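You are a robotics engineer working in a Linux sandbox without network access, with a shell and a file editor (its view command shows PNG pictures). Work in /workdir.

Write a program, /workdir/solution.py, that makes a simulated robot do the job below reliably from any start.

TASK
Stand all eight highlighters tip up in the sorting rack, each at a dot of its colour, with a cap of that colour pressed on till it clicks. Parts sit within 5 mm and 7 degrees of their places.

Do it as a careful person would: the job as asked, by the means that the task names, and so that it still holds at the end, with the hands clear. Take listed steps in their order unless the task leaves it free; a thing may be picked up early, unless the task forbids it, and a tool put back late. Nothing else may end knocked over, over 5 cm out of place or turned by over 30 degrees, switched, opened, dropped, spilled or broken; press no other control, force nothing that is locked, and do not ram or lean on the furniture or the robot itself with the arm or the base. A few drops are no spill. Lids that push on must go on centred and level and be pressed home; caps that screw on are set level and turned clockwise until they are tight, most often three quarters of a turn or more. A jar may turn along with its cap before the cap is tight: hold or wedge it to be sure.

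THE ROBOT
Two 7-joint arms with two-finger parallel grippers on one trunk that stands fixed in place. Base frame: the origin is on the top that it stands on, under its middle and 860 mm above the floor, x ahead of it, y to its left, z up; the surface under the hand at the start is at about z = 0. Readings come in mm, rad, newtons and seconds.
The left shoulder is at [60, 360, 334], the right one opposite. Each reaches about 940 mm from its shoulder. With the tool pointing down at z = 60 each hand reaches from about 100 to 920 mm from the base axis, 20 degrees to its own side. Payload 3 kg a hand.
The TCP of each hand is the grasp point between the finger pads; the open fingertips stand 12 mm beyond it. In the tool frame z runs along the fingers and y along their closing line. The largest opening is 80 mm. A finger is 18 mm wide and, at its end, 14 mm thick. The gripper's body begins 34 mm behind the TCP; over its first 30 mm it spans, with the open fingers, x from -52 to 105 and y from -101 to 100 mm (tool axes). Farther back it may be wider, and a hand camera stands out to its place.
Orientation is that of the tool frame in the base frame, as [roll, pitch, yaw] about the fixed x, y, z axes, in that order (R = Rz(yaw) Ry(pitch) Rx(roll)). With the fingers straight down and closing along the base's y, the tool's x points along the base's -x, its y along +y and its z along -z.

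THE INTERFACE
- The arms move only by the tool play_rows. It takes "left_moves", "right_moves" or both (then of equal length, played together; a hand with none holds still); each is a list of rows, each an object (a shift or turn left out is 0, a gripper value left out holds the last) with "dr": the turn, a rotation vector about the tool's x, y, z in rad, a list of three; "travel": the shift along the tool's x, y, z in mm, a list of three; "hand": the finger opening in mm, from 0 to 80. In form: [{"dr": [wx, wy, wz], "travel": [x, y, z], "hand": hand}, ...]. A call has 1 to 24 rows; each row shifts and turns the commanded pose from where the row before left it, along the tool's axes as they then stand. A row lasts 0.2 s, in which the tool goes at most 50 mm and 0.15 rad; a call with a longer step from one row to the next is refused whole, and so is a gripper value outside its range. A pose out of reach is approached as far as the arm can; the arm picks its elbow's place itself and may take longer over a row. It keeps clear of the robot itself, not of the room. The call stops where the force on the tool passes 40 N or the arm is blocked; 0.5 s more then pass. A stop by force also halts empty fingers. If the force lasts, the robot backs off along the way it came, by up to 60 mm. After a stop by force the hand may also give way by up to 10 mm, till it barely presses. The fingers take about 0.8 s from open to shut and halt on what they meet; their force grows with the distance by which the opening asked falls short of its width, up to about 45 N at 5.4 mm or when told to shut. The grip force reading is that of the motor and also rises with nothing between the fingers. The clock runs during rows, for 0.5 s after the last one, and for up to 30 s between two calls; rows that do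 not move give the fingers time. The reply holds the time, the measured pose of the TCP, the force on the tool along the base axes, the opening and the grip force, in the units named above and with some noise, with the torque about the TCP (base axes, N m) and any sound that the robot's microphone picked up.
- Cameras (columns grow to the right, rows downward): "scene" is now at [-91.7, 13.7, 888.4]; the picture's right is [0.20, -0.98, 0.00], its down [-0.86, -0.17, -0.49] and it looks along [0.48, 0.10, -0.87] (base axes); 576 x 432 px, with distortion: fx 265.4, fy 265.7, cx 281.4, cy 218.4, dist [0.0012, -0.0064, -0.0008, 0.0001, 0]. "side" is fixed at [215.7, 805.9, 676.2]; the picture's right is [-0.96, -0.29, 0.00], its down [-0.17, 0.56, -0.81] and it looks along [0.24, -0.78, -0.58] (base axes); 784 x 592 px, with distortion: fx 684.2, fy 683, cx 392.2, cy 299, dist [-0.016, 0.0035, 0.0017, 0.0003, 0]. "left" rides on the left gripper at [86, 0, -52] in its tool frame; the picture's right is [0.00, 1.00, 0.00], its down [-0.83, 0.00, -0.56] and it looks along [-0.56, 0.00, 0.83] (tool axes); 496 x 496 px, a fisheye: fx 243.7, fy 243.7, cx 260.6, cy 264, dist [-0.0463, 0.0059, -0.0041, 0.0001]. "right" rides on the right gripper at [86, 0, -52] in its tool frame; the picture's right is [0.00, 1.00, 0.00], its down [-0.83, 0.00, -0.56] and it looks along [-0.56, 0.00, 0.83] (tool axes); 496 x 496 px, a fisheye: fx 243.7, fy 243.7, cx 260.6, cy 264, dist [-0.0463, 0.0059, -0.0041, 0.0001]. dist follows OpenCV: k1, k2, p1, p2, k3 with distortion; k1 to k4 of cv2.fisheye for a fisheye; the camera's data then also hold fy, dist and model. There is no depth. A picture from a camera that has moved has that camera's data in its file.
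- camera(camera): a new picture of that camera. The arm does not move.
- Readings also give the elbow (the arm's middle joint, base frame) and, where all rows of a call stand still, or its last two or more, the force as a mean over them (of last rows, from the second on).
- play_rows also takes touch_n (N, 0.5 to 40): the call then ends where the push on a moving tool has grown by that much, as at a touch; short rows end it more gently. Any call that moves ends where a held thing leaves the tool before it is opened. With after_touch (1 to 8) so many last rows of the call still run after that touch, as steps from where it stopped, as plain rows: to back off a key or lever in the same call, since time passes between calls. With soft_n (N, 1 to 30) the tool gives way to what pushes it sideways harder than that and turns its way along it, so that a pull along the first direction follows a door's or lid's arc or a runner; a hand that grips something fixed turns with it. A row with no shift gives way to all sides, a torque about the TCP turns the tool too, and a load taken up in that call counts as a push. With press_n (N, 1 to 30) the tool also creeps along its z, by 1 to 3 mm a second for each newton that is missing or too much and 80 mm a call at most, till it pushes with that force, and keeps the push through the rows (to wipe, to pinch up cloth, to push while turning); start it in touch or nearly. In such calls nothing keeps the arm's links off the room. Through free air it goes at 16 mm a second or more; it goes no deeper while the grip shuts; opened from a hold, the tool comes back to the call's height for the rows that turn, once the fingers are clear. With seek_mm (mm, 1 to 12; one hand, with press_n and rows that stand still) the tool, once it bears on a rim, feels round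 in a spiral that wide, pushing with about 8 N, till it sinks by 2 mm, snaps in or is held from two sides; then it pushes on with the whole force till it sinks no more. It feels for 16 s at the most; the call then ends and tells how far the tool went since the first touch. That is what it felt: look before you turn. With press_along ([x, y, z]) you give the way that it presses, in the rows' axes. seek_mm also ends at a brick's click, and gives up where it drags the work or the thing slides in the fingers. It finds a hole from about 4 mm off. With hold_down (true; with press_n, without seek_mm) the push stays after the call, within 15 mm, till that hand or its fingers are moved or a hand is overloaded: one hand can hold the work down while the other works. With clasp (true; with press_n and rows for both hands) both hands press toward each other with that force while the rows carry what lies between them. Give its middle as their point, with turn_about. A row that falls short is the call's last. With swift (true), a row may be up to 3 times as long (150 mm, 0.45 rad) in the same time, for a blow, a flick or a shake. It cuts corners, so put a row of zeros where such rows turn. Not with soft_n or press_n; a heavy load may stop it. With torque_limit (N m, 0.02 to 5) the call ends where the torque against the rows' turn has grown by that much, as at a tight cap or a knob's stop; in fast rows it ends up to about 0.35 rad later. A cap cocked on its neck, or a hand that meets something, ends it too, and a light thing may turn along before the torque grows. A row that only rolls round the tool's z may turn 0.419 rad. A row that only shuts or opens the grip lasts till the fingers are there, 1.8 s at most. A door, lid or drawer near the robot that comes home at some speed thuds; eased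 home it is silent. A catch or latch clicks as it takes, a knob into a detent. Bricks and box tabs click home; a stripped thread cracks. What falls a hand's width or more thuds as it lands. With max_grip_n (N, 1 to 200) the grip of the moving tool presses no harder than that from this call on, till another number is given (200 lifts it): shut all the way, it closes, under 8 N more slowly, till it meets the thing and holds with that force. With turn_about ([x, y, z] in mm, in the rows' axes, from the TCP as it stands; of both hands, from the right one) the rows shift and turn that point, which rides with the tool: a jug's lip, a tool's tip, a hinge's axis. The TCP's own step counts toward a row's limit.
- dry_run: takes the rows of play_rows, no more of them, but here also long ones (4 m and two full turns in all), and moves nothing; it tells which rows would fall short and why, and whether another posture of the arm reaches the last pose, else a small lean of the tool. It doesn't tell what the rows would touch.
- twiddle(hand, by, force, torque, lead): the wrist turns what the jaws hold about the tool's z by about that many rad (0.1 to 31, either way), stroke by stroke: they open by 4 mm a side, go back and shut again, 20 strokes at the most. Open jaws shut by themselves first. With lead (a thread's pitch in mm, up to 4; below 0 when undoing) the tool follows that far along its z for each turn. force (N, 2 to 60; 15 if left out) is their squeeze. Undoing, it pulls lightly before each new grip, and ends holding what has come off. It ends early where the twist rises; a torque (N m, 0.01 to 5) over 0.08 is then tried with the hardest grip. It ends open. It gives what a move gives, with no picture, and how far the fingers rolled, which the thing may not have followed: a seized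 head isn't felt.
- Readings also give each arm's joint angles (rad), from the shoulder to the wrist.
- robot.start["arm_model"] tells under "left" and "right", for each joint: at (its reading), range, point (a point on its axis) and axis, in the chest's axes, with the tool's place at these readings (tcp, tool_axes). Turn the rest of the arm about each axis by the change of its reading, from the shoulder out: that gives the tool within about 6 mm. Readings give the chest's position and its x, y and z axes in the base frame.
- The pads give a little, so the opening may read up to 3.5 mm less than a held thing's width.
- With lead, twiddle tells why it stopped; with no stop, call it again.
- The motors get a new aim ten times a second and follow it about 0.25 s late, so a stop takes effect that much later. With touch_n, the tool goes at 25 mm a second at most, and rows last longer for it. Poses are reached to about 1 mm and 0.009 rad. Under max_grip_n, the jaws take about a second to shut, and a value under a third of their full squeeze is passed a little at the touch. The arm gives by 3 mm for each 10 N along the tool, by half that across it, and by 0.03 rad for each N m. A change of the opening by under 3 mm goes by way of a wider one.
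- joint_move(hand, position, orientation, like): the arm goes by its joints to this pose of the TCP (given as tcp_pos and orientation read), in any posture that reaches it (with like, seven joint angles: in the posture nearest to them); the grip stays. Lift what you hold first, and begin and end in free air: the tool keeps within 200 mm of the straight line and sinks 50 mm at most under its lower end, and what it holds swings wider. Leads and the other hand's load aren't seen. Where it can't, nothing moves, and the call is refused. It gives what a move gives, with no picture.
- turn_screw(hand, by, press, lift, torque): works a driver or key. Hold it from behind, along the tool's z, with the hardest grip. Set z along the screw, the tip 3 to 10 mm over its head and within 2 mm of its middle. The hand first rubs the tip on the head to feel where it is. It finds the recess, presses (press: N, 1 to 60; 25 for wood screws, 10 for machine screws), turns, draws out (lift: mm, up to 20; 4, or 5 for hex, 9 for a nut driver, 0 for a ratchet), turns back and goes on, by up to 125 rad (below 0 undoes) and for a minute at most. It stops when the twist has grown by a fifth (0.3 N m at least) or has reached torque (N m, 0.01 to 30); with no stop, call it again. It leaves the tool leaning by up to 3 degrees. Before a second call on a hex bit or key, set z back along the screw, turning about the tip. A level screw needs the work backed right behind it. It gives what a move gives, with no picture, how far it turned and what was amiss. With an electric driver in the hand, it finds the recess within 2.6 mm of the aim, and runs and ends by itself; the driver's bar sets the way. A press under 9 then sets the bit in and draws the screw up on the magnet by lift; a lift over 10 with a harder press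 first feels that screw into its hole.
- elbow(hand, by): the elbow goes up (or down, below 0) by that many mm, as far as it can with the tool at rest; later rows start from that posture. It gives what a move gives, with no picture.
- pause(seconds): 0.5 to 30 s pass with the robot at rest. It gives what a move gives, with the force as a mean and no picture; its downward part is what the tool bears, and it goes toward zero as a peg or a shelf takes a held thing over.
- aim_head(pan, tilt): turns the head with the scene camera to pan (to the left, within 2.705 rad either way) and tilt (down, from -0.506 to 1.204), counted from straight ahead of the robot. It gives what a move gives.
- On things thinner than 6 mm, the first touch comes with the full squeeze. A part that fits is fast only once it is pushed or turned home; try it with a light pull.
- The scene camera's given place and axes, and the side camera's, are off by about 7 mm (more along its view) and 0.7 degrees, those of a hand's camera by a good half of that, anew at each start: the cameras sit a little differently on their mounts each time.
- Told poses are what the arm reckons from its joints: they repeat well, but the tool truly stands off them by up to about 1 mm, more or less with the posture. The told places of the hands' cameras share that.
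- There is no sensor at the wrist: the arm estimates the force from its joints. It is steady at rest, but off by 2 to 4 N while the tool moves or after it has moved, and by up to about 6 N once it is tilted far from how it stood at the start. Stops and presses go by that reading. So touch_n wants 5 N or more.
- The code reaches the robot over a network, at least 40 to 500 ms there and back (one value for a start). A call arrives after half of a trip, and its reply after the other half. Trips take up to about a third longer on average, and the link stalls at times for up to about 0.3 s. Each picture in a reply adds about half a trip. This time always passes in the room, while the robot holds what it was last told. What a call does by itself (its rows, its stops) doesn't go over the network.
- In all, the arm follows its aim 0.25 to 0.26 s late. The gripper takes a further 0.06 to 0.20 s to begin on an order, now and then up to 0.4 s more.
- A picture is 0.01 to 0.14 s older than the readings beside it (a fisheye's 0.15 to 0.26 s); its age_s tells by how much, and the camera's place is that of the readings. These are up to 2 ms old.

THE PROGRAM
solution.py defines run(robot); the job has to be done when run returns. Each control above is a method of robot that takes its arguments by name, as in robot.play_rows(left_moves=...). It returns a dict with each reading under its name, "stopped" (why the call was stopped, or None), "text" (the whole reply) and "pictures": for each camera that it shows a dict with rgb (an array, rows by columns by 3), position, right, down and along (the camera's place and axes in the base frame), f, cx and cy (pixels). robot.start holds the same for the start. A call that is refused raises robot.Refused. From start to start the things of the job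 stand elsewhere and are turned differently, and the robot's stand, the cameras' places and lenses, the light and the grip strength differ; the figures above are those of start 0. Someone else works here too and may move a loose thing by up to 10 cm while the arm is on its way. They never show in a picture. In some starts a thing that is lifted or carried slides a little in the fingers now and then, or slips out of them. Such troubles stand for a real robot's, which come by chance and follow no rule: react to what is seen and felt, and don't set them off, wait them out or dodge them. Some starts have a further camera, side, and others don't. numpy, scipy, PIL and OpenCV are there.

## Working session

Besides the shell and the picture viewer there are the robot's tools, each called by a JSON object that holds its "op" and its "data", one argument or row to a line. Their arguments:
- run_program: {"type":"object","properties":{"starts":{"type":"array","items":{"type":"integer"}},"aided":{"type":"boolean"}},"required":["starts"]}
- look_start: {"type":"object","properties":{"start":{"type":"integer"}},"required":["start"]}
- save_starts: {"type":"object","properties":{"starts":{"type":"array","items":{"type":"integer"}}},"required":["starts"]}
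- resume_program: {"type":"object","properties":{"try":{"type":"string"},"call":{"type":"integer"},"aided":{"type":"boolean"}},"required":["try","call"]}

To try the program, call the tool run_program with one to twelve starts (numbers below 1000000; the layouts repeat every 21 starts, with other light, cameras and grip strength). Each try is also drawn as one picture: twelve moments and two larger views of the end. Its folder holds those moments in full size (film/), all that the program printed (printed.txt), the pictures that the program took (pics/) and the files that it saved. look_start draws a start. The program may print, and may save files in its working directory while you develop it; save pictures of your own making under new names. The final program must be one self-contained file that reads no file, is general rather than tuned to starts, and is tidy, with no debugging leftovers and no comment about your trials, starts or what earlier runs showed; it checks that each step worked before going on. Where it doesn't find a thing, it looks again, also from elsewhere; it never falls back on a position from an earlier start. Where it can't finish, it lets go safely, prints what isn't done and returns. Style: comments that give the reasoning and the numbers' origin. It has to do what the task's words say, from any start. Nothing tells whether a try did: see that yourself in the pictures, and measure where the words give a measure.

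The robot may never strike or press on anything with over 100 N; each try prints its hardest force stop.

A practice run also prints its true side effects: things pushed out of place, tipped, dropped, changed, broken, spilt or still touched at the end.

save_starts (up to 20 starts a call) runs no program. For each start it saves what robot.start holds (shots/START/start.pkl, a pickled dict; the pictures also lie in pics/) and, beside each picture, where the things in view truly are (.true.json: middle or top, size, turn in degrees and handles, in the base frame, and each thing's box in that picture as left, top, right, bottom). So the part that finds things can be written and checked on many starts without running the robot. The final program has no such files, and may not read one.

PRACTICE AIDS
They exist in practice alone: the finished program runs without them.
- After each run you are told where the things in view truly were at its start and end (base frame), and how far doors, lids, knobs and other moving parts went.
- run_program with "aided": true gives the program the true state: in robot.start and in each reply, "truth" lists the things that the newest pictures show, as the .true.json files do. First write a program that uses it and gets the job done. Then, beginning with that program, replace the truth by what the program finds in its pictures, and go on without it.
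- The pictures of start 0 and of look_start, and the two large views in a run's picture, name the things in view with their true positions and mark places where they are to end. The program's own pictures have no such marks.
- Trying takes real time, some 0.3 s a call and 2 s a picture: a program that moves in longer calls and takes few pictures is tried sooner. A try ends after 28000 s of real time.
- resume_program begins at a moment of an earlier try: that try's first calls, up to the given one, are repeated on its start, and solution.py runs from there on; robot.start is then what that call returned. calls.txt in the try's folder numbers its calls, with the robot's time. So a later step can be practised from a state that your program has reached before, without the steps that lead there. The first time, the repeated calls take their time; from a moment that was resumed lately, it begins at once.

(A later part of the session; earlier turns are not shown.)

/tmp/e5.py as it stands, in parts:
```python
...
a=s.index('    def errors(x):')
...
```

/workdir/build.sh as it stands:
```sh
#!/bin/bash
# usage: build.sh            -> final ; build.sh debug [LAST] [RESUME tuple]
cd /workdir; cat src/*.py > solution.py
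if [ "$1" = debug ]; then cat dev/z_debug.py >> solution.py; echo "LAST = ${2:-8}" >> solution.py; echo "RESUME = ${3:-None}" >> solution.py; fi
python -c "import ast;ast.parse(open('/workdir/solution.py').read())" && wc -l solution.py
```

{"op": "run_program", "data": {
  "starts": [116,132,136,139],
  "aided": true
}}

```text
start 116: the program ran to its end; ended at 785 s after 468 calls; force stops 1, the hardest at 40 N; side effects: none; picture: runs/024_start116/film.png
truly, at the start (base frame, mm): highlighter middle [402.0, 25.0, 7.0], turned -134.0 degrees; highlighter middle [184.0, -28.0, 7.0], turned 45.0 degrees; highlighter middle [304.0, -106.0, 7.0], turned -141.0 degrees; highlighter middle [199.0, 69.0, 7.0], turned -135.0 degrees; highlighter middle [276.0, 207.0, 7.0], turned 142.0 degrees; highlighter middle [108.0, -83.0, 7.0], turned 46.0 degrees; highlighter middle [344.0, -196.0, 7.0], turned -45.0 degrees; highlighter middle [297.0, 113.0, 7.0], turned -129.0 degrees; highlighter cap middle [309.0, 44.0, 8.0], turned -131.0 degrees; highlighter cap middle [233.0, -219.0, 8.0], turned 48.0 degrees; highlighter cap middle [119.0, 78.0, 8.0], turned -48.0 degrees; highlighter cap middle [236.0, -22.0, 8.0], turned 48.0 degrees; highlighter cap middle [223.0, 108.0, 8.0], turned -125.0 degrees; highlighter cap middle [209.0, 180.0, 8.0], turned -131.0 degrees; highlighter cap middle [125.0, -32.0, 8.0], turned 48.0 degrees; highlighter cap middle [171.0, 163.0, 8.0], turned -126.0 degrees
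truly, at the end (base frame, mm): highlighter middle [601.0, -204.0, 72.0], turned -44.0 degrees; highlighter middle [577.0, -180.0, 72.0], turned 85.0 degrees; highlighter middle [553.0, -156.0, 72.0], turned -86.0 degrees; highlighter middle [481.0, -84.0, 72.0], turned 24.0 degrees; highlighter middle [504.0, -108.0, 72.0], turned -25.0 degrees; highlighter middle [528.0, -132.0, 72.0], turned 86.0 degrees; highlighter middle [457.0, -61.0, 72.0], turned -1.0 degrees; highlighter middle [431.0, -36.0, 72.0], turned 36.0 degrees; highlighter cap middle [600.0, -206.0, 128.0], turned -46.0 degrees; highlighter cap middle [576.0, -182.0, 128.0], turned -12.0 degrees; highlighter cap middle [431.0, -38.0, 128.0], turned -1.0 degrees; highlighter cap middle [529.0, -130.0, 128.0], turned 139.0 degrees; highlighter cap middle [503.0, -109.0, 128.0], turned -47.0 degrees; highlighter cap middle [479.0, -85.0, 128.0], turned -47.0 degrees; highlighter cap middle [454.0, -61.0, 128.0], turned -85.0 degrees; highlighter cap middle [551.0, -158.0, 128.0], turned -45.0 degrees
 -0.3, 0.1] rack [516.0, -120.0] 135.1
[39 61s] cal True left [90.0, -1.5, -54.0] [-0.1, 0.3, -0.2] rack [516.2, -120.3] 135.0
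[39 61s] search ['rp', 'yp', 'gp', 'pp', 'rc', 'yc', 'gc', 'pc']
[51 78s] surveyed 16 parts
faults {5: 'rack', 2: 'lift', 0: 'entry', 7: 'carry'}
[51 78s] purple pen r [402, 25] h85 l0.17 g19
[69 108s] *** DROP entry 1.0 purple pen [595.1, -197.9, 146.6]
    odd: []
Hole 1: (injected) the thing left the hand
[71 111s] recover
[83 125s] inspect [0] [1]
[83 125s] purple cap r [307, 44] h26 l0.08 g34
[102 161s] yellow pen l [185, -28] h85 l0.3 g24
[114 182s] *** DROP lift yellow pen [201.4, -43.3, 146.2]
  heard 115 thud
    odd: []
Hole 2: (injected) the thing left the hand
[116 186s] recover
[121 194s] yellow pen l [143, 15] h85 l0.3 g24
   foot [0.2, -0.6, 41.8] F [2.9, -2.6, 0.6]  stopped in row 11 (left hand): the force on the tool changed
   foot [2.5, -1.3, 44.0] F [3.0, -2.6, 2.0]  stopped in row 8 (left hand): the force on the tool changed 
   foot [-0.4, -3.4, 43.9] F [3.5, -1.5, 1.8]  stopped in row 8 (left hand): the force on the tool changed 
[147 236s] yellow cap l [235, -218] h26 l0.17 g34
[166 269s] red pen l [304, -106] h85 l0.08 g24
[186 302s] red cap r [169, 162] h26 l0.08 g29
[199 324s] *** RACK record [92.8, -21.8, 0.0]
Hole 3: too few of the rack's dots were seen in their places
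[206 336s] recover
[221 359s] inspect [2] [2]
[221 359s] green pen l [108, -83] h85 l0.17 g24
[242 395s] green cap l [237, -20] h26 l0.17 g34
[253 414s] *** DROP carry green cap [320.8, -38.2, 157.6]
  heard 254 thud
    odd: []
Hole 4: (injected) the thing left the hand
[255 417s] recover
[260 424s] green cap l [205, -118] h26 l0.17 g34
[279 455s] yellow pen r [280, 208] h85 l0.08 g24
[301 494s] yellow cap r [221, 107] h26 l0.08 g34
[321 528s] green pen r [198, 69] h85 l0.3 g24
[342 564s] green cap r [210, 179] h26 l0.08 g34
[363 600s] purple pen l [344, -197] h85 l0.08 g24
[385 635s] purple cap l [127, -31] h26 l0.17 g34
[405 673s] red pen r [295, 113] h85 l0.08 g24
[426 709s] red cap r [118, 83] h12 l0.0 g34 B
[437 725s] lay down red cap
[445 740s] red cap r [239, 12] h26 l0.17 g34
  stopped 452 play_rows stopped in row 1 (right hand): the force on the tool passed its limit at 40 N (the readings are from after the stop); the commanded pose is now the me
   held d[-1.1, -0.3, 5.5] a5.6 sh0.82 gap15.0 err[-0.0, 1.0, 2.1]
[467 781s] inspect [0, 1, 2, 3, 4, 5, 6, 7] [2, 2, 2, 2, 2, 2, 2, 2]
All eight highlighters stand capped in the rack.

start 132: the program ran to its end; ended at 882 s after 527 calls; force stops 0; side effects: none; picture: runs/024_start132/film.png
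truly, at the start (base frame, mm): highlighter middle [424.0, 106.0, 7.0], turned 176.0 degrees; highlighter middle [233.0, 166.0, 7.0], turned 3.0 degrees; highlighter middle [307.0, 66.0, 7.0], turned -179.0 degrees; highlighter middle [341.0, 283.0, 7.0], turned 177.0 degrees; highlighter middle [497.0, 304.0, 7.0], turned 91.0 degrees; highlighter middle [170.0, 253.0, 7.0], turned -6.0 degrees; highlighter middle [254.0, 17.0, 7.0], turned -89.0 degrees; highlighter middle [419.0, 220.0, 7.0], turned -180.0 degrees; highlighter cap middle [379.0, 189.0, 8.0], turned 179.0 degrees; highlighter cap middle [142.0, -9.0, 8.0], turned 6.0 degrees; highlighter cap middle [271.0, 325.0, 8.0], turned -86.0 degrees; highlighter cap middle [298.0, 195.0, 8.0], turned 1.0 degrees; highlighter cap middle [388.0, 282.0, 8.0], turned -176.0 degrees; highlighter cap middle [438.0, 337.0, 8.0], turned 177.0 degrees; highlighter cap middle [211.0, 287.0, 8.0], turned 4.0 degrees; highlighter cap middle [380.0, 350.0, 8.0], turned -177.0 degrees
truly, at the end (base frame, mm): highlighter middle [431.0, -219.0, 72.0], turned -90.0 degrees; highlighter middle [430.0, -186.0, 72.0], turned -9.0 degrees; highlighter middle [431.0, -151.0, 72.0], turned -89.0 degrees; highlighter middle [431.0, -117.0, 72.0], turned -12.0 degrees; highlighter middle [431.0, -83.0, 72.0], turned -90.0 degrees; highlighter middle [431.0, -49.0, 72.0], turned 69.0 degrees; highlighter middle [431.0, -15.0, 72.0], turned 1.0 degrees; highlighter middle [430.0, 19.0, 72.0], turned -4.0 degrees; highlighter cap middle [429.0, -219.0, 128.0], turned -92.0 degrees; highlighter cap middle [428.0, -84.0, 128.0], turned -72.0 degrees; highlighter cap middle [428.0, 19.0, 128.0], turned -92.0 degrees; highlighter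 cap middle [429.0, -118.0, 128.0], turned -71.0 degrees; highlighter cap middle [428.0, -187.0, 128.0], turned -55.0 degrees; highlighter cap middle [428.0, -49.0, 128.0], turned -93.0 degrees; highlighter cap middle [428.0, -15.0, 128.0], turned -92.0 degrees; highlighter cap middle [429.0, -151.0, 128.0], turned -93.0 degrees
[0] [1]
[85 132s] purple cap r [377, 190] h26 l0.17 g34
[106 168s] yellow pen r [233, 166] h85 l0.17 g24
[126 200s] yellow cap r [386, 282] h42 l0.0 g34 B
[136 217s] lay down yellow cap
[143 228s] yellow cap r [245, 163] h26 l0.17 g34
[162 264s] red pen r [307, 66] h85 l0.17 g24
[182 297s] red cap r [378, 350] h18 l0.08 g29
[203 334s] green pen r [341, 284] h85 l0.17 g24
[224 370s] green cap r [301, 195] h26 l0.17 g34
   held d[0.1, -0.2, -0.1] a0.3 sh0.52 gap19.3 err[-1.8, 1.9, -1.4]
[245 404s] yellow pen l [498, 304] h85 l0.3 g24
   held d[0.1, -0.4, 3.8] a3.1 sh0.90 gap12.0 err[0.2, 0.3, 0.3]
   foot [0.8, -0.3, 41.7] F [-2.5, 3.3, -3.1]  stopped in row 11 (left hand): the force on the tool changed
   foot [0.5, -1.5, 42.6] F [-1.6, 2.5, -2.6]  stopped in row 9 (left hand): the force on the tool changed 
[269 448s] yellow cap l [144, -9] h24 l-0.3 g47 k0.5 B
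   held d[-2.5, 1.6, 1.0] a4.8 sh0.81 gap19.3 err[-0.1, 2.9, -1.3]
[280 464s] lay down yellow cap
[288 479s] yellow cap r [316, 180] h26 l0.17 g34
[309 519s] green pen r [169, 254] h95 l0.3 g24
[320 536s] lay down green pen
[321 542s] *** DROP carry green pen [300.4, 229.7, 107.9]
    odd: []
Hole 6: (injected) the thing left the hand
[323 544s] recover
[328 551s] green pen r [263, 224] h85 l0.17 g24
[348 584s] green cap l [436, 337] h26 l0.08 g34
[369 623s] purple pen r [254, 17] h85 l0.08 g24
[381 642s] *** DROP carry purple pen [216.5, 12.9, 135.5]
  heard 382 thud
    odd: []
Hole 7: (injected) the thing left the hand
[383 645s] recover
[388 650s] purple pen r [259, 30] h85 l0.17 g24
[408 682s] purple cap r [213, 287] h24 l0.3 g47 k0.5
   held d[-5.1, 2.5, -0.1] a0.9 sh0.78 gap19.3 err[-1.5, 2.5, -0.6]
[419 698s] lay down purple cap
[426 710s] purple cap r [318, 210] h26 l0.17 g34
[436 723s] *** RACK record [-77.1, -17.8, 0.0]
Hole 7: the rack is not where it was
[440 729s] recover
[453 752s] red pen l [419, 220] h85 l0.17 g24
  REFUSED 465 joint_move it found no way there; nothing moved
   foot [1.0, -0.6, 41.8] F [-2.1, 3.4, -3.3]  stopped in row 11 (left hand): the force on the tool changed
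   foot [-0.4, -1.6, 42.0] F [-1.8, 3.0, -3.3]  stopped in row 9 (left hand): the force on the tool changed 
[479 795s] red cap r [271, 323] h24 l0.3 g34 B
[491 816s] lay down red cap
[499 832s] red cap l [315, 210] h26 l0.3 g34
  REFUSED 513 joint_move it found no way there; nothing moved
[526 878s] inspect [0, 1, 2, 3, 4, 5, 6, 7] [2, 2, 2, 2, 2, 2, 2, 2]
All eight highlighters stand capped in the rack.

start 136: the program ran to its end; ended at 930 s after 506 calls; force stops 0; side effects: none; picture: runs/024_start136/film.png
truly, at the start (base frame, mm): highlighter middle [417.0, 98.0, 7.0], turned -176.0 degrees; highlighter middle [256.0, 206.0, 7.0], turned -1.0 degrees; highlighter middle [259.0, 104.0, 7.0], turned 176.0 degrees; highlighter middle [334.0, 284.0, 7.0], turned -170.0 degrees; highlighter middle [490.0, 290.0, 7.0], turned 90.0 degrees; highlighter middle [177.0, 246.0, 7.0], turned -4.0 degrees; highlighter middle [270.0, 42.0, 7.0], turned -90.0 degrees; highlighter middle [419.0, 213.0, 7.0], turned 173.0 degrees; highlighter cap middle [363.0, 175.0, 8.0], turned -173.0 degrees; highlighter cap middle [151.0, 38.0, 8.0], turned 2.0 degrees; highlighter cap middle [247.0, 365.0, 8.0], turned -91.0 degrees; highlighter cap middle [311.0, 188.0, 8.0], turned 13.0 degrees; highlighter cap middle [380.0, 270.0, 8.0], turned -177.0 degrees; highlighter cap middle [443.0, 337.0, 8.0], turned 179.0 degrees; highlighter cap middle [231.0, 313.0, 8.0], turned 3.0 degrees; highlighter cap middle [395.0, 347.0, 8.0], turned 176.0 degrees
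truly, at the end (base frame, mm): highlighter middle [431.0, -220.0, 72.0], turned -91.0 degrees; highlighter middle [430.0, -186.0, 72.0], turned -10.0 degrees; highlighter middle [429.0, -152.0, 72.0], turned -91.0 degrees; highlighter middle [431.0, -49.0, 72.0], turned -13.0 degrees; highlighter middle [431.0, -83.0, 72.0], turned -90.0 degrees; highlighter middle [431.0, -117.0, 72.0], turned 123.0 degrees; highlighter middle [431.0, -15.0, 72.0], turned 171.0 degrees; highlighter middle [431.0, 19.0, 72.0], turned -6.0 degrees; highlighter cap middle [428.0, -219.0, 128.0], turned -92.0 degrees; highlighter cap middle [428.0, -83.0, 128.0], turned -90.0 degrees; highlighter cap middle [429.0, 18.0, 128.0], turned -69.0 degrees; highlighter cap middle [429.0, -118.0, 128.0], turned -72.0 degrees; highlighter cap middle [432.0, -187.0, 128.0], turned 48.0 degrees; highlighter cap middle [428.0, -49.0, 128.0], turned -91.0 degrees; highlighter cap middle [430.0, -17.0, 128.0], turned -19.0 degrees; highlighter cap middle [427.0, -151.0, 128.0], turned -94.0 degrees
87s] surveyed 16 parts
faults {3: 'wait', 5: 'move', 6: 'carry', 14: 'move'}
[53 87s] purple pen r [417, 98] h85 l0.17 g24
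[75 126s] purple cap r [361, 175] h26 l0.17 g34
[96 166s] yellow pen r [257, 206] h85 l0.17 g24
[116 200s] yellow cap r [378, 270] h26 l0.17 g34
[128 223s] *** DROP wait yellow cap [344.7, 107.6, 156.8]
  heard 129 thud
    odd: []
Hole 2: (injected) the thing left the hand
[130 226s] recover
[135 233s] yellow cap r [307, 58] h26 l0.17 g34
[154 267s] red pen r [259, 104] h85 l0.08 g24
   foot [0.7, -0.1, 41.4] F [-0.8, -0.6, 1.9]  stopped in row 10 (right hand): the force on the tool change
   foot [0.4, -0.8, 41.4] F [-0.5, 0.1, -1.4]  stopped in row 9 (right hand): the force on the tool changed
[178 310s] *** MOVED record red cap [393.0, 346.8] [480.3, 321.4]
[178 310s] *** MOVED record red cap [247.3, 362.7] [217.0, 296.6]
[178 310s] red cap l [480, 321] h18 l0.17 g34
Hole 3: the red cap does not lie as it was seen before
[185 322s] recover
[189 328s] red cap l [392, 347] h26 l0.17 g34
  REFUSED 199 joint_move it found no way there; nothing moved
[209 366s] green pen r [178, 246] h85 l0.3 g24
[221 389s] *** DROP carry green pen [221.5, 191.0, 150.2]
  heard 222 thud
    odd: []
Hole 4: (injected) the thing left the hand
[223 392s] recover
[228 399s] green pen r [213, 233] h85 l0.17 g24
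[248 434s] green cap r [313, 189] h26 l0.17 g34
   held d[-0.6, -0.2, -0.3] a0.6 sh0.49 gap19.3 err[-1.5, 2.3, -0.8]
[269 472s] yellow pen l [490, 290] h85 l0.3 g24
[290 512s] yellow cap r [154, 38] h12 l0.3 g34 B
[302 536s] lay down yellow cap
[309 550s] yellow cap r [301, 194] h26 l0.17 g34
[330 589s] green pen r [334, 283] h85 l0.17 g24
[351 627s] green cap l [442, 337] h26 l0.3 g34
[372 669s] purple pen r [269, 17] h85 l0.08 g24
[393 706s] purple cap r [236, 319] h36 l0.3 g47 k0.5
   held d[-16.6, -0.9, 0.8] a2.5 sh0.81 gap12.6 err[-1.5, 2.0, 0.5]
[404 724s] lay down purple cap
[411 738s] purple cap r [302, 194] h26 l0.17 g34
[430 771s] *** MOVED record red pen [418.7, 213.0] [400.8, 232.8]
[430 771s] red pen l [401, 233] h85 l0.17 g24
Hole 8: the red pen does not lie as it was seen before
[435 781s] recover
[440 789s] red pen l [419, 213] h85 l0.3 g24
  REFUSED 451 joint_move it found no way there; nothing moved
[461 827s] red cap r [247, 363] h12 l0.3 g34 B
[473 851s] lay down red cap
[481 876s] red cap l [345, 205] h26 l0.3 g34
[505 926s] inspect [0, 1, 2, 3, 4, 5, 6, 7] [2, 2, 2, 2, 2, 2, 2, 2]
All eight highlighters stand capped in the rack.

start 139: the program ran to its end; ended at 946 s after 514 calls; force stops 1, the hardest at 40 N; side effects: none; picture: runs/024_start139/film.png
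truly, at the start (base frame, mm): highlighter middle [416.0, 89.0, 7.0], turned 178.0 degrees; highlighter middle [261.0, 200.0, 7.0], turned 0.0 degrees; highlighter middle [204.0, 86.0, 7.0], turned 179.0 degrees; highlighter middle [332.0, 291.0, 7.0], turned -178.0 degrees; highlighter middle [490.0, 290.0, 7.0], turned 90.0 degrees; highlighter middle [155.0, 239.0, 7.0], turned -7.0 degrees; highlighter middle [298.0, 39.0, 7.0], turned -87.0 degrees; highlighter middle [426.0, 207.0, 7.0], turned -176.0 degrees; highlighter cap middle [368.0, 170.0, 8.0], turned -179.0 degrees; highlighter cap middle [160.0, 30.0, 8.0], turned 3.0 degrees; highlighter cap middle [179.0, 347.0, 8.0], turned -88.0 degrees; highlighter cap middle [296.0, 200.0, 8.0], turned 5.0 degrees; highlighter cap middle [380.0, 270.0, 8.0], turned -177.0 degrees; highlighter cap middle [425.0, 318.0, 8.0], turned 176.0 degrees; highlighter cap middle [242.0, 307.0, 8.0], turned 6.0 degrees; highlighter cap middle [377.0, 334.0, 8.0], turned -173.0 degrees
truly, at the end (base frame, mm): highlighter middle [430.0, -219.0, 72.0], turned -89.0 degrees; highlighter middle [431.0, -185.0, 72.0], turned -5.0 degrees; highlighter middle [429.0, 19.0, 72.0], turned -103.0 degrees; highlighter middle [431.0, -49.0, 72.0], turned -6.0 degrees; highlighter middle [430.0, -84.0, 72.0], turned -92.0 degrees; highlighter middle [431.0, -117.0, 72.0], turned 12.0 degrees; highlighter middle [431.0, -15.0, 72.0], turned 28.0 degrees; highlighter middle [430.0, -151.0, 72.0], turned -9.0 degrees; highlighter cap middle [428.0, -219.0, 128.0], turned -92.0 degrees; highlighter cap middle [429.0, -186.0, 128.0], turned -72.0 degrees; highlighter cap middle [428.0, 18.0, 128.0], turned -47.0 degrees; highlighter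 cap middle [430.0, -119.0, 128.0], turned -31.0 degrees; highlighter cap middle [428.0, -84.0, 128.0], turned -91.0 degrees; highlighter cap middle [428.0, -49.0, 128.0], turned -94.0 degrees; highlighter cap middle [433.0, -16.0, 128.0], turned 72.0 degrees; highlighter cap middle [428.0, -151.0, 128.0], turned -91.0 degrees
joint_move it found no way there; nothing moved
   foot [0.4, -0.8, 41.7] F [0.8, -2.3, 0.3]  stopped in row 11 (left hand): the force on the tool changed
   foot [0.7, -1.4, 42.2] F [2.2, -2.3, 2.1]  stopped in row 8 (left hand): the force on the tool changed 
   foot [-1.4, -0.4, 42.2] F [2.2, -1.8, 1.1]  stopped in row 8 (left hand): the force on the tool changed 
[174 312s] red cap r [376, 334] h26 l0.08 g34
[195 356s] green pen r [155, 237] h85 l0.3 g24
[206 373s] *** RACK record [60.9, 56.4, 0.0]
Hole 4: the rack is not where it was
[210 379s] recover
   held d[-0.9, -0.0, -0.1] a0.1 sh0.46 gap12.5 err[-1.0, 0.4, 0.2]
[226 406s] inspect [3] [1]
[226 406s] green cap r [299, 200] h26 l0.17 g34
[246 443s] yellow pen l [491, 291] h85 l0.3 g24
[266 482s] yellow cap r [378, 270] h26 l0.17 g34
[288 525s] green pen r [333, 291] h85 l0.17 g24
[309 564s] *** MOVED record green cap [423.1, 317.7] [425.1, 351.3]
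[309 564s] green cap l [425, 351] h26 l0.17 g34
   held d[0.2, 0.2, -0.0] a0.3 sh0.54 gap19.4 err[-0.5, 2.6, -0.8]
[330 606s] purple pen r [298, 39] h85 l0.17 g24
[351 645s] purple cap r [244, 307] h24 l0.3 g47 k0.5
  stopped 359 play_rows stopped in row 1 (right hand): the force on the tool passed its limit at 40 N (the readings are from after the stop); the commanded pose is now the me
   held d[-6.5, -0.1, 2.3] a1.2 sh0.74 gap15.2 err[-0.1, 1.8, 1.8]
[362 662s] lay down purple cap
[369 676s] purple cap r [315, 210] h26 l0.17 g34
[379 690s] *** DROP lift purple cap [317.6, 210.3, 144.7]
  heard 380 thud
    odd: []
Hole 7: (injected) the thing left the hand
[381 694s] recover
[386 700s] purple cap r [392, 348] h26 l0.17 g34
   held d[-3.0, 0.1, 6.6] a6.0 sh0.76 gap14.9 err[-1.2, -1.8, 1.5]
[406 736s] red pen r [205, 86] h64 l0.0 g24 B
[416 754s] lay down red pen
[423 769s] red pen l [317, 212] h85 l0.3 g24
   foot [-0.3, -1.0, 42.0] F [1.4, -1.7, 1.0]  stopped in row 10 (left hand): the force on the tool changed
   foot [0.3, -1.0, 41.9] F [1.1, -2.3, 0.1]  stopped in row 8 (left hand): the force on the tool changed 
[448 820s] red cap r [179, 344] h12 l0.42 g34 B
   held d[-2.5, 1.6, 11.1] a39.7 sh0.94 gap18.7 err[0.1, 2.4, 1.0]
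[461 846s] lay down red cap
[469 863s] red cap r [286, 205] h24 l0.0 g34 B
[479 880s] lay down red cap
[486 892s] red cap l [316, 208] h26 l0.3 g34
  REFUSED 500 joint_move it found no way there; nothing moved
[513 942s] inspect [0, 1, 2, 3, 4, 5, 6, 7] [2, 2, 2, 2, 2, 2, 2, 2]
All eight highlighters stand capped in the rack.
```

```bash
cd /workdir && ls runs | tail -5 && ./build.sh && awk 'length>120' solution.py; python -m pyflakes solution.py 2>&1 | head; grep -n "open(\|pickle\|truth\|debug\|trial\|start 0" solution.py; python - <<'E'
import ast,re,collections
s=open('/workdir/solution.py').read();t=ast.parse(s)
names=[n.name for n in ast.walk(t) if isinstance(n,(ast.FunctionDef,ast.ClassDef))]+[x.id for n in t.body if isinstance(n,ast.Assign) for g in n.targets for x in ast.walk(g) if isinstance(x,ast.Name)]+[a.asname or a.name for n in t.body if isinstance(n,(ast.Import,ast.ImportFrom)) for a in n.names]
print([n for n in set(names) if len(re.findall(r'\b'+n+r'\b',s))<2])
E
grep -h "Hole\|stopped\|While\|Giving\|way to a" runs/024_start139/printed.txt | cut -c1-140 | head -30
```

```text
023_start121
024_start116
024_start132
024_start136
024_start139
1662 solution.py
python3.13: No module named pyflakes
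['__str__', 'run', '__matmul__']
Hole 2: the rack is not where it was
   foot [0.4, -0.8, 41.7] F [0.8, -2.3, 0.3]  stopped in row 11 (left hand): the force on the tool changed
   foot [0.7, -1.4, 42.2] F [2.2, -2.3, 2.1]  stopped in row 8 (left hand): the force on the tool changed 
   foot [-1.4, -0.4, 42.2] F [2.2, -1.8, 1.1]  stopped in row 8 (left hand): the force on the tool changed 
Hole 4: the rack is not where it was
  stopped 359 play_rows stopped in row 1 (right hand): the force on the tool passed its limit at 40 N (the readings are from after the stop)
Hole 7: (injected) the thing left the hand
   foot [-0.3, -1.0, 42.0] F [1.4, -1.7, 1.0]  stopped in row 10 (left hand): the force on the tool changed
   foot [0.3, -1.0, 41.9] F [1.1, -2.3, 0.1]  stopped in row 8 (left hand): the force on the tool changed 
```

View /workdir/runs/024_start139/film.png

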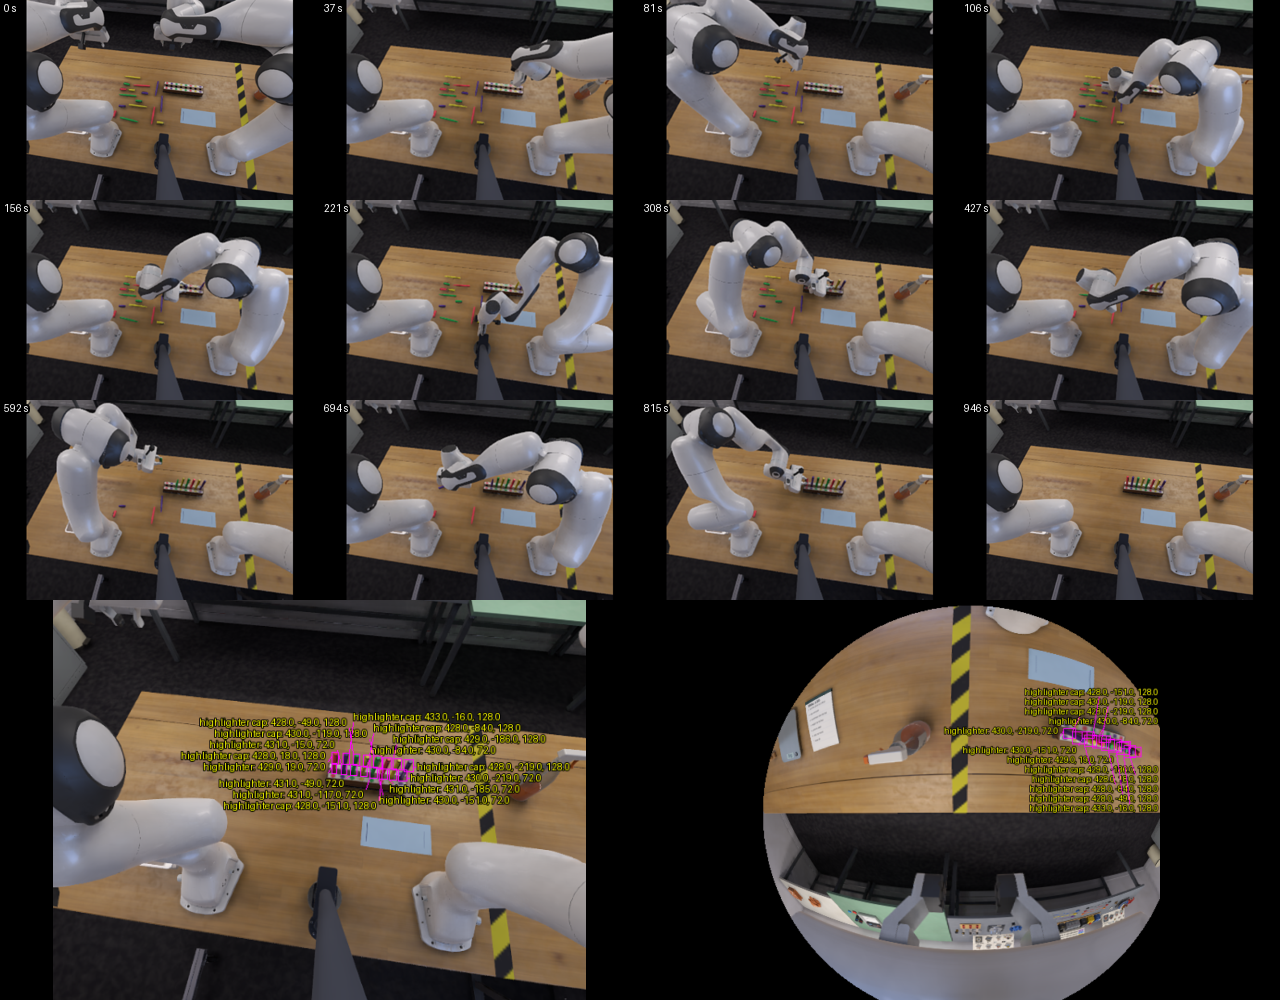

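{"op": "run_program", "data": {
  "starts": [210000,231006,252010,273014,294015,315016]
}}

```text
start 210000: the program ran to its end; ended at 699 s after 421 calls; force stops 0; side effects: none; picture: runs/025_start210000/film.png
truly, at the start (base frame, mm): highlighter middle [487.0, 38.0, 7.0], turned -175.0 degrees; highlighter middle [312.0, 146.0, 7.0], turned -2.0 degrees; highlighter middle [293.0, 36.0, 7.0], turned -174.0 degrees; highlighter middle [390.0, 210.0, 7.0], turned -176.0 degrees; highlighter middle [540.0, 240.0, 7.0], turned 90.0 degrees; highlighter middle [235.0, 185.0, 7.0], turned 1.0 degrees; highlighter middle [237.0, -102.0, 7.0], turned -90.0 degrees; highlighter middle [469.0, 170.0, 7.0], turned 180.0 degrees; highlighter cap middle [430.0, 114.0, 8.0], turned -172.0 degrees; highlighter cap middle [205.0, -20.0, 8.0], turned 1.0 degrees; highlighter cap middle [235.0, 292.0, 8.0], turned -81.0 degrees; highlighter cap middle [356.0, 117.0, 8.0], turned 7.0 degrees; highlighter cap middle [430.0, 220.0, 8.0], turned -177.0 degrees; highlighter cap middle [492.0, 301.0, 8.0], turned -176.0 degrees; highlighter cap middle [199.0, 169.0, 8.0], turned 3.0 degrees; highlighter cap middle [430.0, 300.0, 8.0], turned -177.0 degrees
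truly, at the end (base frame, mm): highlighter middle [480.0, -269.0, 72.0], turned -90.0 degrees; highlighter middle [481.0, -133.0, 72.0], turned -10.0 degrees; highlighter middle [481.0, -31.0, 72.0], turned -82.0 degrees; highlighter middle [480.0, -99.0, 72.0], turned -5.0 degrees; highlighter middle [481.0, -235.0, 72.0], turned -90.0 degrees; highlighter middle [481.0, -168.0, 72.0], turned -2.0 degrees; highlighter middle [480.0, -65.0, 72.0], turned -11.0 degrees; highlighter middle [481.0, -202.0, 72.0], turned -13.0 degrees; highlighter cap middle [478.0, -269.0, 128.0], turned -91.0 degrees; highlighter cap middle [478.0, -235.0, 128.0], turned -91.0 degrees; highlighter cap middle [479.0, -32.0, 128.0], turned -52.0 degrees; highlighter cap middle [478.0, -167.0, 128.0], turned -92.0 degrees; highlighter cap middle [478.0, -134.0, 128.0], turned -71.0 degrees; highlighter cap middle [478.0, -99.0, 128.0], turned -91.0 degrees; highlighter cap middle [478.0, -66.0, 128.0], turned -71.0 degrees; highlighter cap middle [478.0, -202.0, 128.0], turned -90.0 degrees
Hole 8: the red pen cannot be brought to the hole as it sits in the fingers
Hole 8: the red pen cannot be brought to the hole as it sits in the fingers
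All eight highlighters stand capped in the rack.

start 231006: the program ran to its end; ended at 821 s after 485 calls; force stops 0; side effects: none; picture: runs/025_start231006/film.png
truly, at the start (base frame, mm): highlighter middle [424.0, 106.0, 7.0], turned 176.0 degrees; highlighter middle [233.0, 166.0, 7.0], turned 3.0 degrees; highlighter middle [307.0, 66.0, 7.0], turned -179.0 degrees; highlighter middle [341.0, 283.0, 7.0], turned 177.0 degrees; highlighter middle [497.0, 304.0, 7.0], turned 91.0 degrees; highlighter middle [170.0, 253.0, 7.0], turned -6.0 degrees; highlighter middle [254.0, 17.0, 7.0], turned -89.0 degrees; highlighter middle [419.0, 220.0, 7.0], turned -180.0 degrees; highlighter cap middle [379.0, 189.0, 8.0], turned 179.0 degrees; highlighter cap middle [142.0, -9.0, 8.0], turned 6.0 degrees; highlighter cap middle [271.0, 325.0, 8.0], turned -86.0 degrees; highlighter cap middle [298.0, 195.0, 8.0], turned 1.0 degrees; highlighter cap middle [388.0, 282.0, 8.0], turned -176.0 degrees; highlighter cap middle [438.0, 337.0, 8.0], turned 177.0 degrees; highlighter cap middle [211.0, 287.0, 8.0], turned 4.0 degrees; highlighter cap middle [380.0, 350.0, 8.0], turned -177.0 degrees
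truly, at the end (base frame, mm): highlighter middle [431.0, -220.0, 72.0], turned -90.0 degrees; highlighter middle [431.0, -185.0, 72.0], turned -9.0 degrees; highlighter middle [431.0, -151.0, 72.0], turned -90.0 degrees; highlighter middle [431.0, -117.0, 72.0], turned -6.0 degrees; highlighter middle [430.0, -83.0, 72.0], turned -90.0 degrees; highlighter middle [430.0, -50.0, 72.0], turned -9.0 degrees; highlighter middle [431.0, -15.0, 72.0], turned 28.0 degrees; highlighter middle [430.0, 18.0, 72.0], turned -3.0 degrees; highlighter cap middle [428.0, -219.0, 128.0], turned -92.0 degrees; highlighter cap middle [429.0, -84.0, 128.0], turned -52.0 degrees; highlighter cap middle [428.0, 19.0, 128.0], turned -111.0 degrees; highlighter cap middle [429.0, -118.0, 128.0], turned -72.0 degrees; highlighter cap middle [429.0, -187.0, 128.0], turned -49.0 degrees; highlighter cap middle [428.0, -50.0, 128.0], turned -91.0 degrees; highlighter cap middle [429.0, -16.0, 128.0], turned -63.0 degrees; highlighter cap middle [428.0, -151.0, 128.0], turned -92.0 degrees
All eight highlighters stand capped in the rack.

start 252010: the program ran to its end; ended at 844 s after 451 calls; force stops 0; side effects: none; picture: runs/025_start252010/film.png
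truly, at the start (base frame, mm): highlighter middle [417.0, 98.0, 7.0], turned -176.0 degrees; highlighter middle [256.0, 206.0, 7.0], turned -1.0 degrees; highlighter middle [259.0, 104.0, 7.0], turned 176.0 degrees; highlighter middle [334.0, 284.0, 7.0], turned -170.0 degrees; highlighter middle [490.0, 290.0, 7.0], turned 90.0 degrees; highlighter middle [177.0, 246.0, 7.0], turned -4.0 degrees; highlighter middle [270.0, 42.0, 7.0], turned -90.0 degrees; highlighter middle [419.0, 213.0, 7.0], turned 173.0 degrees; highlighter cap middle [363.0, 175.0, 8.0], turned -173.0 degrees; highlighter cap middle [151.0, 38.0, 8.0], turned 2.0 degrees; highlighter cap middle [247.0, 365.0, 8.0], turned -91.0 degrees; highlighter cap middle [311.0, 188.0, 8.0], turned 13.0 degrees; highlighter cap middle [380.0, 270.0, 8.0], turned -177.0 degrees; highlighter cap middle [443.0, 337.0, 8.0], turned 179.0 degrees; highlighter cap middle [231.0, 313.0, 8.0], turned 3.0 degrees; highlighter cap middle [395.0, 347.0, 8.0], turned 176.0 degrees
truly, at the end (base frame, mm): highlighter middle [431.0, -219.0, 72.0], turned -96.0 degrees; highlighter middle [431.0, -186.0, 72.0], turned -5.0 degrees; highlighter middle [430.0, -151.0, 72.0], turned -90.0 degrees; highlighter middle [431.0, -49.0, 72.0], turned -7.0 degrees; highlighter middle [431.0, -83.0, 72.0], turned -90.0 degrees; highlighter middle [431.0, -117.0, 72.0], turned -4.0 degrees; highlighter middle [430.0, -16.0, 72.0], turned 31.0 degrees; highlighter middle [431.0, 19.0, 72.0], turned -36.0 degrees; highlighter cap middle [429.0, -219.0, 128.0], turned -93.0 degrees; highlighter cap middle [429.0, -84.0, 128.0], turned -70.0 degrees; highlighter cap middle [429.0, 17.0, 128.0], turned -37.0 degrees; highlighter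 cap middle [429.0, -118.0, 128.0], turned -71.0 degrees; highlighter cap middle [428.0, -185.0, 128.0], turned -92.0 degrees; highlighter cap middle [428.0, -49.0, 128.0], turned -93.0 degrees; highlighter cap middle [430.0, -18.0, 128.0], turned -13.0 degrees; highlighter cap middle [428.0, -151.0, 128.0], turned -92.0 degrees
All eight highlighters stand capped in the rack.

start 273014: the program ran to its end; ended at 755 s after 425 calls; force stops 0; side effects: none; picture: runs/025_start273014/film.png
truly, at the start (base frame, mm): highlighter middle [476.0, 97.0, 7.0], turned 178.0 degrees; highlighter middle [309.0, 200.0, 7.0], turned -2.0 degrees; highlighter middle [328.0, 109.0, 7.0], turned -179.0 degrees; highlighter middle [385.0, 329.0, 7.0], turned -174.0 degrees; highlighter middle [538.0, 289.0, 7.0], turned 90.0 degrees; highlighter middle [218.0, 271.0, 7.0], turned -5.0 degrees; highlighter middle [351.0, 50.0, 7.0], turned -81.0 degrees; highlighter middle [486.0, 222.0, 7.0], turned -172.0 degrees; highlighter cap middle [429.0, 179.0, 8.0], turned -179.0 degrees; highlighter cap middle [202.0, 34.0, 8.0], turned 1.0 degrees; highlighter cap middle [293.0, 368.0, 8.0], turned -86.0 degrees; highlighter cap middle [356.0, 235.0, 8.0], turned 9.0 degrees; highlighter cap middle [428.0, 268.0, 8.0], turned -177.0 degrees; highlighter cap middle [486.0, 357.0, 8.0], turned 178.0 degrees; highlighter cap middle [269.0, 311.0, 8.0], turned 12.0 degrees; highlighter cap middle [430.0, 345.0, 8.0], turned -169.0 degrees
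truly, at the end (base frame, mm): highlighter middle [480.0, -218.0, 72.0], turned -89.0 degrees; highlighter middle [481.0, -82.0, 72.0], turned 12.0 degrees; highlighter middle [479.0, 19.0, 72.0], turned -49.0 degrees; highlighter middle [481.0, -117.0, 72.0], turned -6.0 degrees; highlighter middle [481.0, -185.0, 72.0], turned -84.0 degrees; highlighter middle [480.0, -49.0, 72.0], turned 14.0 degrees; highlighter middle [481.0, -15.0, 72.0], turned 35.0 degrees; highlighter middle [481.0, -151.0, 72.0], turned -6.0 degrees; highlighter cap middle [478.0, -218.0, 128.0], turned -91.0 degrees; highlighter cap middle [478.0, -185.0, 128.0], turned -89.0 degrees; highlighter cap middle [478.0, 17.0, 128.0], turned -52.0 degrees; highlighter cap middle [479.0, -117.0, 128.0], turned -72.0 degrees; highlighter cap middle [478.0, -82.0, 128.0], turned -93.0 degrees; highlighter cap middle [478.0, -49.0, 128.0], turned -93.0 degrees; highlighter cap middle [479.0, -16.0, 128.0], turned -52.0 degrees; highlighter cap middle [479.0, -151.0, 128.0], turned -91.0 degrees
Hole 2: no free way back was found for the left arm
All eight highlighters stand capped in the rack.

start 294015: the program ran to its end; ended at 852 s after 422 calls; force stops 0; side effects: none; picture: runs/025_start294015/film.png
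truly, at the start (base frame, mm): highlighter middle [492.0, 64.0, 7.0], turned -168.0 degrees; highlighter middle [311.0, 150.0, 7.0], turned 0.0 degrees; highlighter middle [253.0, 51.0, 7.0], turned 175.0 degrees; highlighter middle [386.0, 241.0, 7.0], turned 179.0 degrees; highlighter middle [545.0, 229.0, 7.0], turned 87.0 degrees; highlighter middle [229.0, 218.0, 7.0], turned -7.0 degrees; highlighter middle [322.0, -83.0, 7.0], turned -89.0 degrees; highlighter middle [474.0, 175.0, 7.0], turned -176.0 degrees; highlighter cap middle [426.0, 132.0, 8.0], turned -165.0 degrees; highlighter cap middle [210.0, -20.0, 8.0], turned 3.0 degrees; highlighter cap middle [247.0, 313.0, 8.0], turned -92.0 degrees; highlighter cap middle [345.0, 152.0, 8.0], turned 2.0 degrees; highlighter cap middle [435.0, 214.0, 8.0], turned -180.0 degrees; highlighter cap middle [499.0, 297.0, 8.0], turned 176.0 degrees; highlighter cap middle [276.0, 187.0, 8.0], turned 4.0 degrees; highlighter cap middle [427.0, 303.0, 8.0], turned -173.0 degrees
truly, at the end (base frame, mm): highlighter middle [480.0, -269.0, 72.0], turned -90.0 degrees; highlighter middle [480.0, -133.0, 72.0], turned -2.0 degrees; highlighter middle [481.0, -31.0, 72.0], turned -59.0 degrees; highlighter middle [480.0, -100.0, 72.0], turned -19.0 degrees; highlighter middle [480.0, -235.0, 72.0], turned -90.0 degrees; highlighter middle [481.0, -167.0, 72.0], turned -2.0 degrees; highlighter middle [481.0, -65.0, 72.0], turned -10.0 degrees; highlighter middle [481.0, -201.0, 72.0], turned -10.0 degrees; highlighter cap middle [477.0, -269.0, 128.0], turned -93.0 degrees; highlighter cap middle [477.0, -235.0, 128.0], turned -92.0 degrees; highlighter cap middle [479.0, -32.0, 128.0], turned -51.0 degrees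; highlighter cap middle [479.0, -102.0, 128.0], turned -18.0 degrees; highlighter cap middle [478.0, -133.0, 128.0], turned -93.0 degrees; highlighter cap middle [478.0, -166.0, 128.0], turned -92.0 degrees; highlighter cap middle [478.0, -66.0, 128.0], turned -71.0 degrees; highlighter cap middle [478.0, -201.0, 128.0], turned -92.0 degrees
Hole 8: the red pen cannot be brought to the hole as it sits in the fingers
Hole 8: the red pen cannot be brought to the hole as it sits in the fingers
All eight highlighters stand capped in the rack.

start 315016: the program ran to its end; ended at 753 s after 408 calls; force stops 0; side effects: none; picture: runs/025_start315016/film.png
truly, at the start (base frame, mm): highlighter middle [461.0, 19.0, 7.0], turned 178.0 degrees; highlighter middle [309.0, 138.0, 7.0], turned 0.0 degrees; highlighter middle [313.0, 46.0, 7.0], turned -176.0 degrees; highlighter middle [367.0, 258.0, 7.0], turned -156.0 degrees; highlighter middle [538.0, 236.0, 7.0], turned 90.0 degrees; highlighter middle [233.0, 173.0, 7.0], turned 2.0 degrees; highlighter middle [319.0, -32.0, 7.0], turned -89.0 degrees; highlighter middle [471.0, 176.0, 7.0], turned 174.0 degrees; highlighter cap middle [415.0, 101.0, 8.0], turned -179.0 degrees; highlighter cap middle [209.0, -32.0, 8.0], turned 3.0 degrees; highlighter cap middle [265.0, 304.0, 8.0], turned -83.0 degrees; highlighter cap middle [368.0, 160.0, 8.0], turned 27.0 degrees; highlighter cap middle [428.0, 217.0, 8.0], turned -177.0 degrees; highlighter cap middle [487.0, 293.0, 8.0], turned -175.0 degrees; highlighter cap middle [275.0, 238.0, 8.0], turned 4.0 degrees; highlighter cap middle [444.0, 309.0, 8.0], turned 177.0 degrees
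truly, at the end (base frame, mm): highlighter middle [481.0, -269.0, 72.0], turned -88.0 degrees; highlighter middle [480.0, -234.0, 72.0], turned -3.0 degrees; highlighter middle [480.0, -31.0, 72.0], turned -49.0 degrees; highlighter middle [481.0, -99.0, 72.0], turned -9.0 degrees; highlighter middle [481.0, -133.0, 72.0], turned -90.0 degrees; highlighter middle [481.0, -167.0, 72.0], turned -1.0 degrees; highlighter middle [481.0, -65.0, 72.0], turned -6.0 degrees; highlighter middle [480.0, -201.0, 72.0], turned -6.0 degrees; highlighter cap middle [478.0, -269.0, 128.0], turned -90.0 degrees; highlighter cap middle [478.0, -234.0, 128.0], turned -91.0 degrees; highlighter cap middle [480.0, -33.0, 128.0], turned -2.0 degrees; highlighter cap middle [478.0, -167.0, 128.0], turned -92.0 degrees; highlighter cap middle [478.0, -133.0, 128.0], turned -91.0 degrees; highlighter cap middle [478.0, -99.0, 128.0], turned -99.0 degrees; highlighter cap middle [478.0, -66.0, 128.0], turned -72.0 degrees; highlighter cap middle [478.0, -201.0, 128.0], turned -90.0 degrees
All eight highlighters stand capped in the rack.
```

```bash
cd /workdir && ls runs/025_start273014 && cmp solution.py <(cat src/*.py) && echo same; sed -n 88,135p runs/025_start273014/calls.txt | cut -c1-220; echo; sed -n 355,405p runs/025_start210000/calls.txt | cut -c1-200
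```

```text
calls.txt
film
film.png
pics
printed.txt
solution.py
same
88 156.0 s joint_move
89 157.3 s pause
90 157.5 s camera
91 159.3 s play_rows
92 161.8 s play_rows
93 163.6 s play_rows
94 165.5 s play_rows
95 166.7 s pause
96 167.0 s camera
97 170.6 s joint_move
98 173.2 s joint_move
99 174.4 s pause
100 174.7 s camera
101 177.3 s play_rows
102 181.8 s play_rows
103 183.2 s play_rows
104 185.5 s play_rows
105 186.8 s pause
106 187.0 s camera
107 190.5 s play_rows
108 193.7 s joint_move
109 196.8 s joint_move
110 198.0 s pause
111 198.3 s camera
112 200.0 s play_rows
113 202.7 s play_rows
114 204.1 s play_rows
115 206.0 s play_rows
116 207.2 s pause
117 207.4 s camera
118 210.7 s joint_move
119 213.3 s play_rows
120 215.2 s joint_move
121 216.8 s play_rows
122 218.1 s joint_move
123 219.7 s play_rows
124 221.3 s joint_move
125 222.9 s play_rows
126 227.7 s joint_move
127 229.0 s pause
128 229.2 s camera
129 231.8 s play_rows
130 236.9 s play_rows
131 238.2 s play_rows
132 240.6 s play_rows
133 241.8 s pause
134 242.1 s camera
135 245.9 s joint_move

355 588.9 s joint_move
356 590.0 s pause
357 590.0 s camera
358 593.6 s joint_move
359 594.6 s pause
360 594.7 s camera
361 595.9 s play_rows
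362 598.5 s play_rows
363 599.9 s play_rows
364 601.6 s play_rows
365 602.7 s pause
366 602.7 s camera
367 605.3 s joint_move
368 607.3 s joint_move
369 608.3 s pause
370 608.4 s camera
371 610.8 s play_rows
372 615.2 s play_rows
373 616.3 s play_rows
374 618.5 s play_rows
375 619.5 s pause
376 619.6 s camera
377 622.6 s play_rows
378 625.5 s joint_move
379 627.7 s joint_move
380 628.8 s pause
381 628.8 s camera
382 630.3 s play_rows
383 632.8 s play_rows
384 634.0 s play_rows
385 635.8 s play_rows
386 636.8 s pause
387 636.9 s camera
388 641.4 s joint_move
389 644.3 s joint_move
390 645.6 s play_rows
391 648.0 s play_rows
392 649.2 s play_rows
393 650.5 s play_rows
394 651.6 s pause
395 651.6 s camera
396 654.2 s play_rows
397 659.8 s joint_move
398 660.9 s pause
399 661.0 s camera
400 662.2 s play_rows
401 664.8 s play_rows
402 666.1 s play_rows
403 667.9 s play_rows
404 669.0 s pause
405 669.0 s camera
```

View /workdir/runs/025_start273014/film.png

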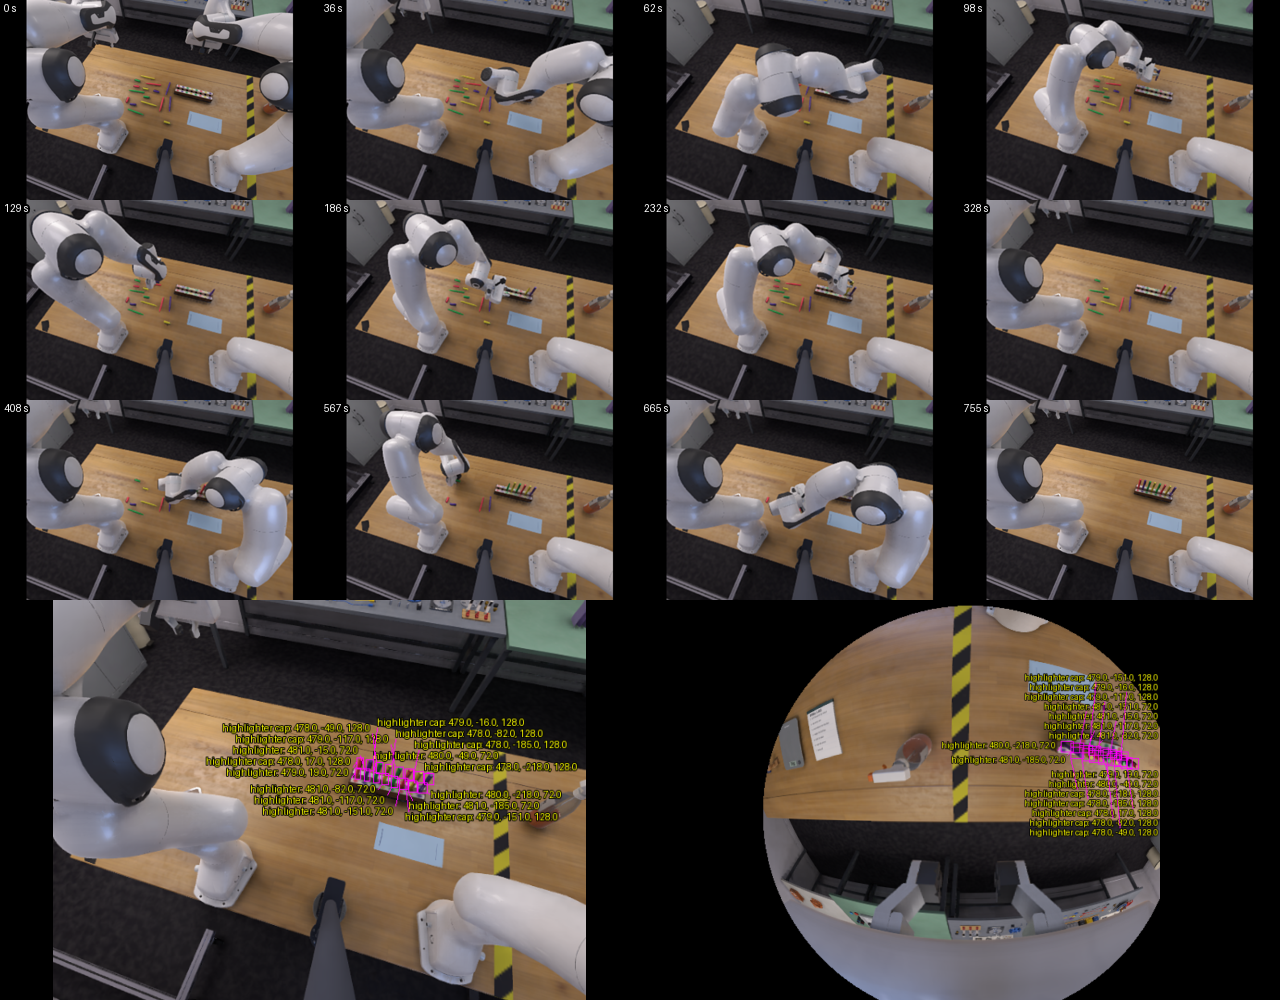

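```bash
cd /workdir && cp solution.py solution_v5.py && ./build.sh debug
```

```text
1788 solution.py
```

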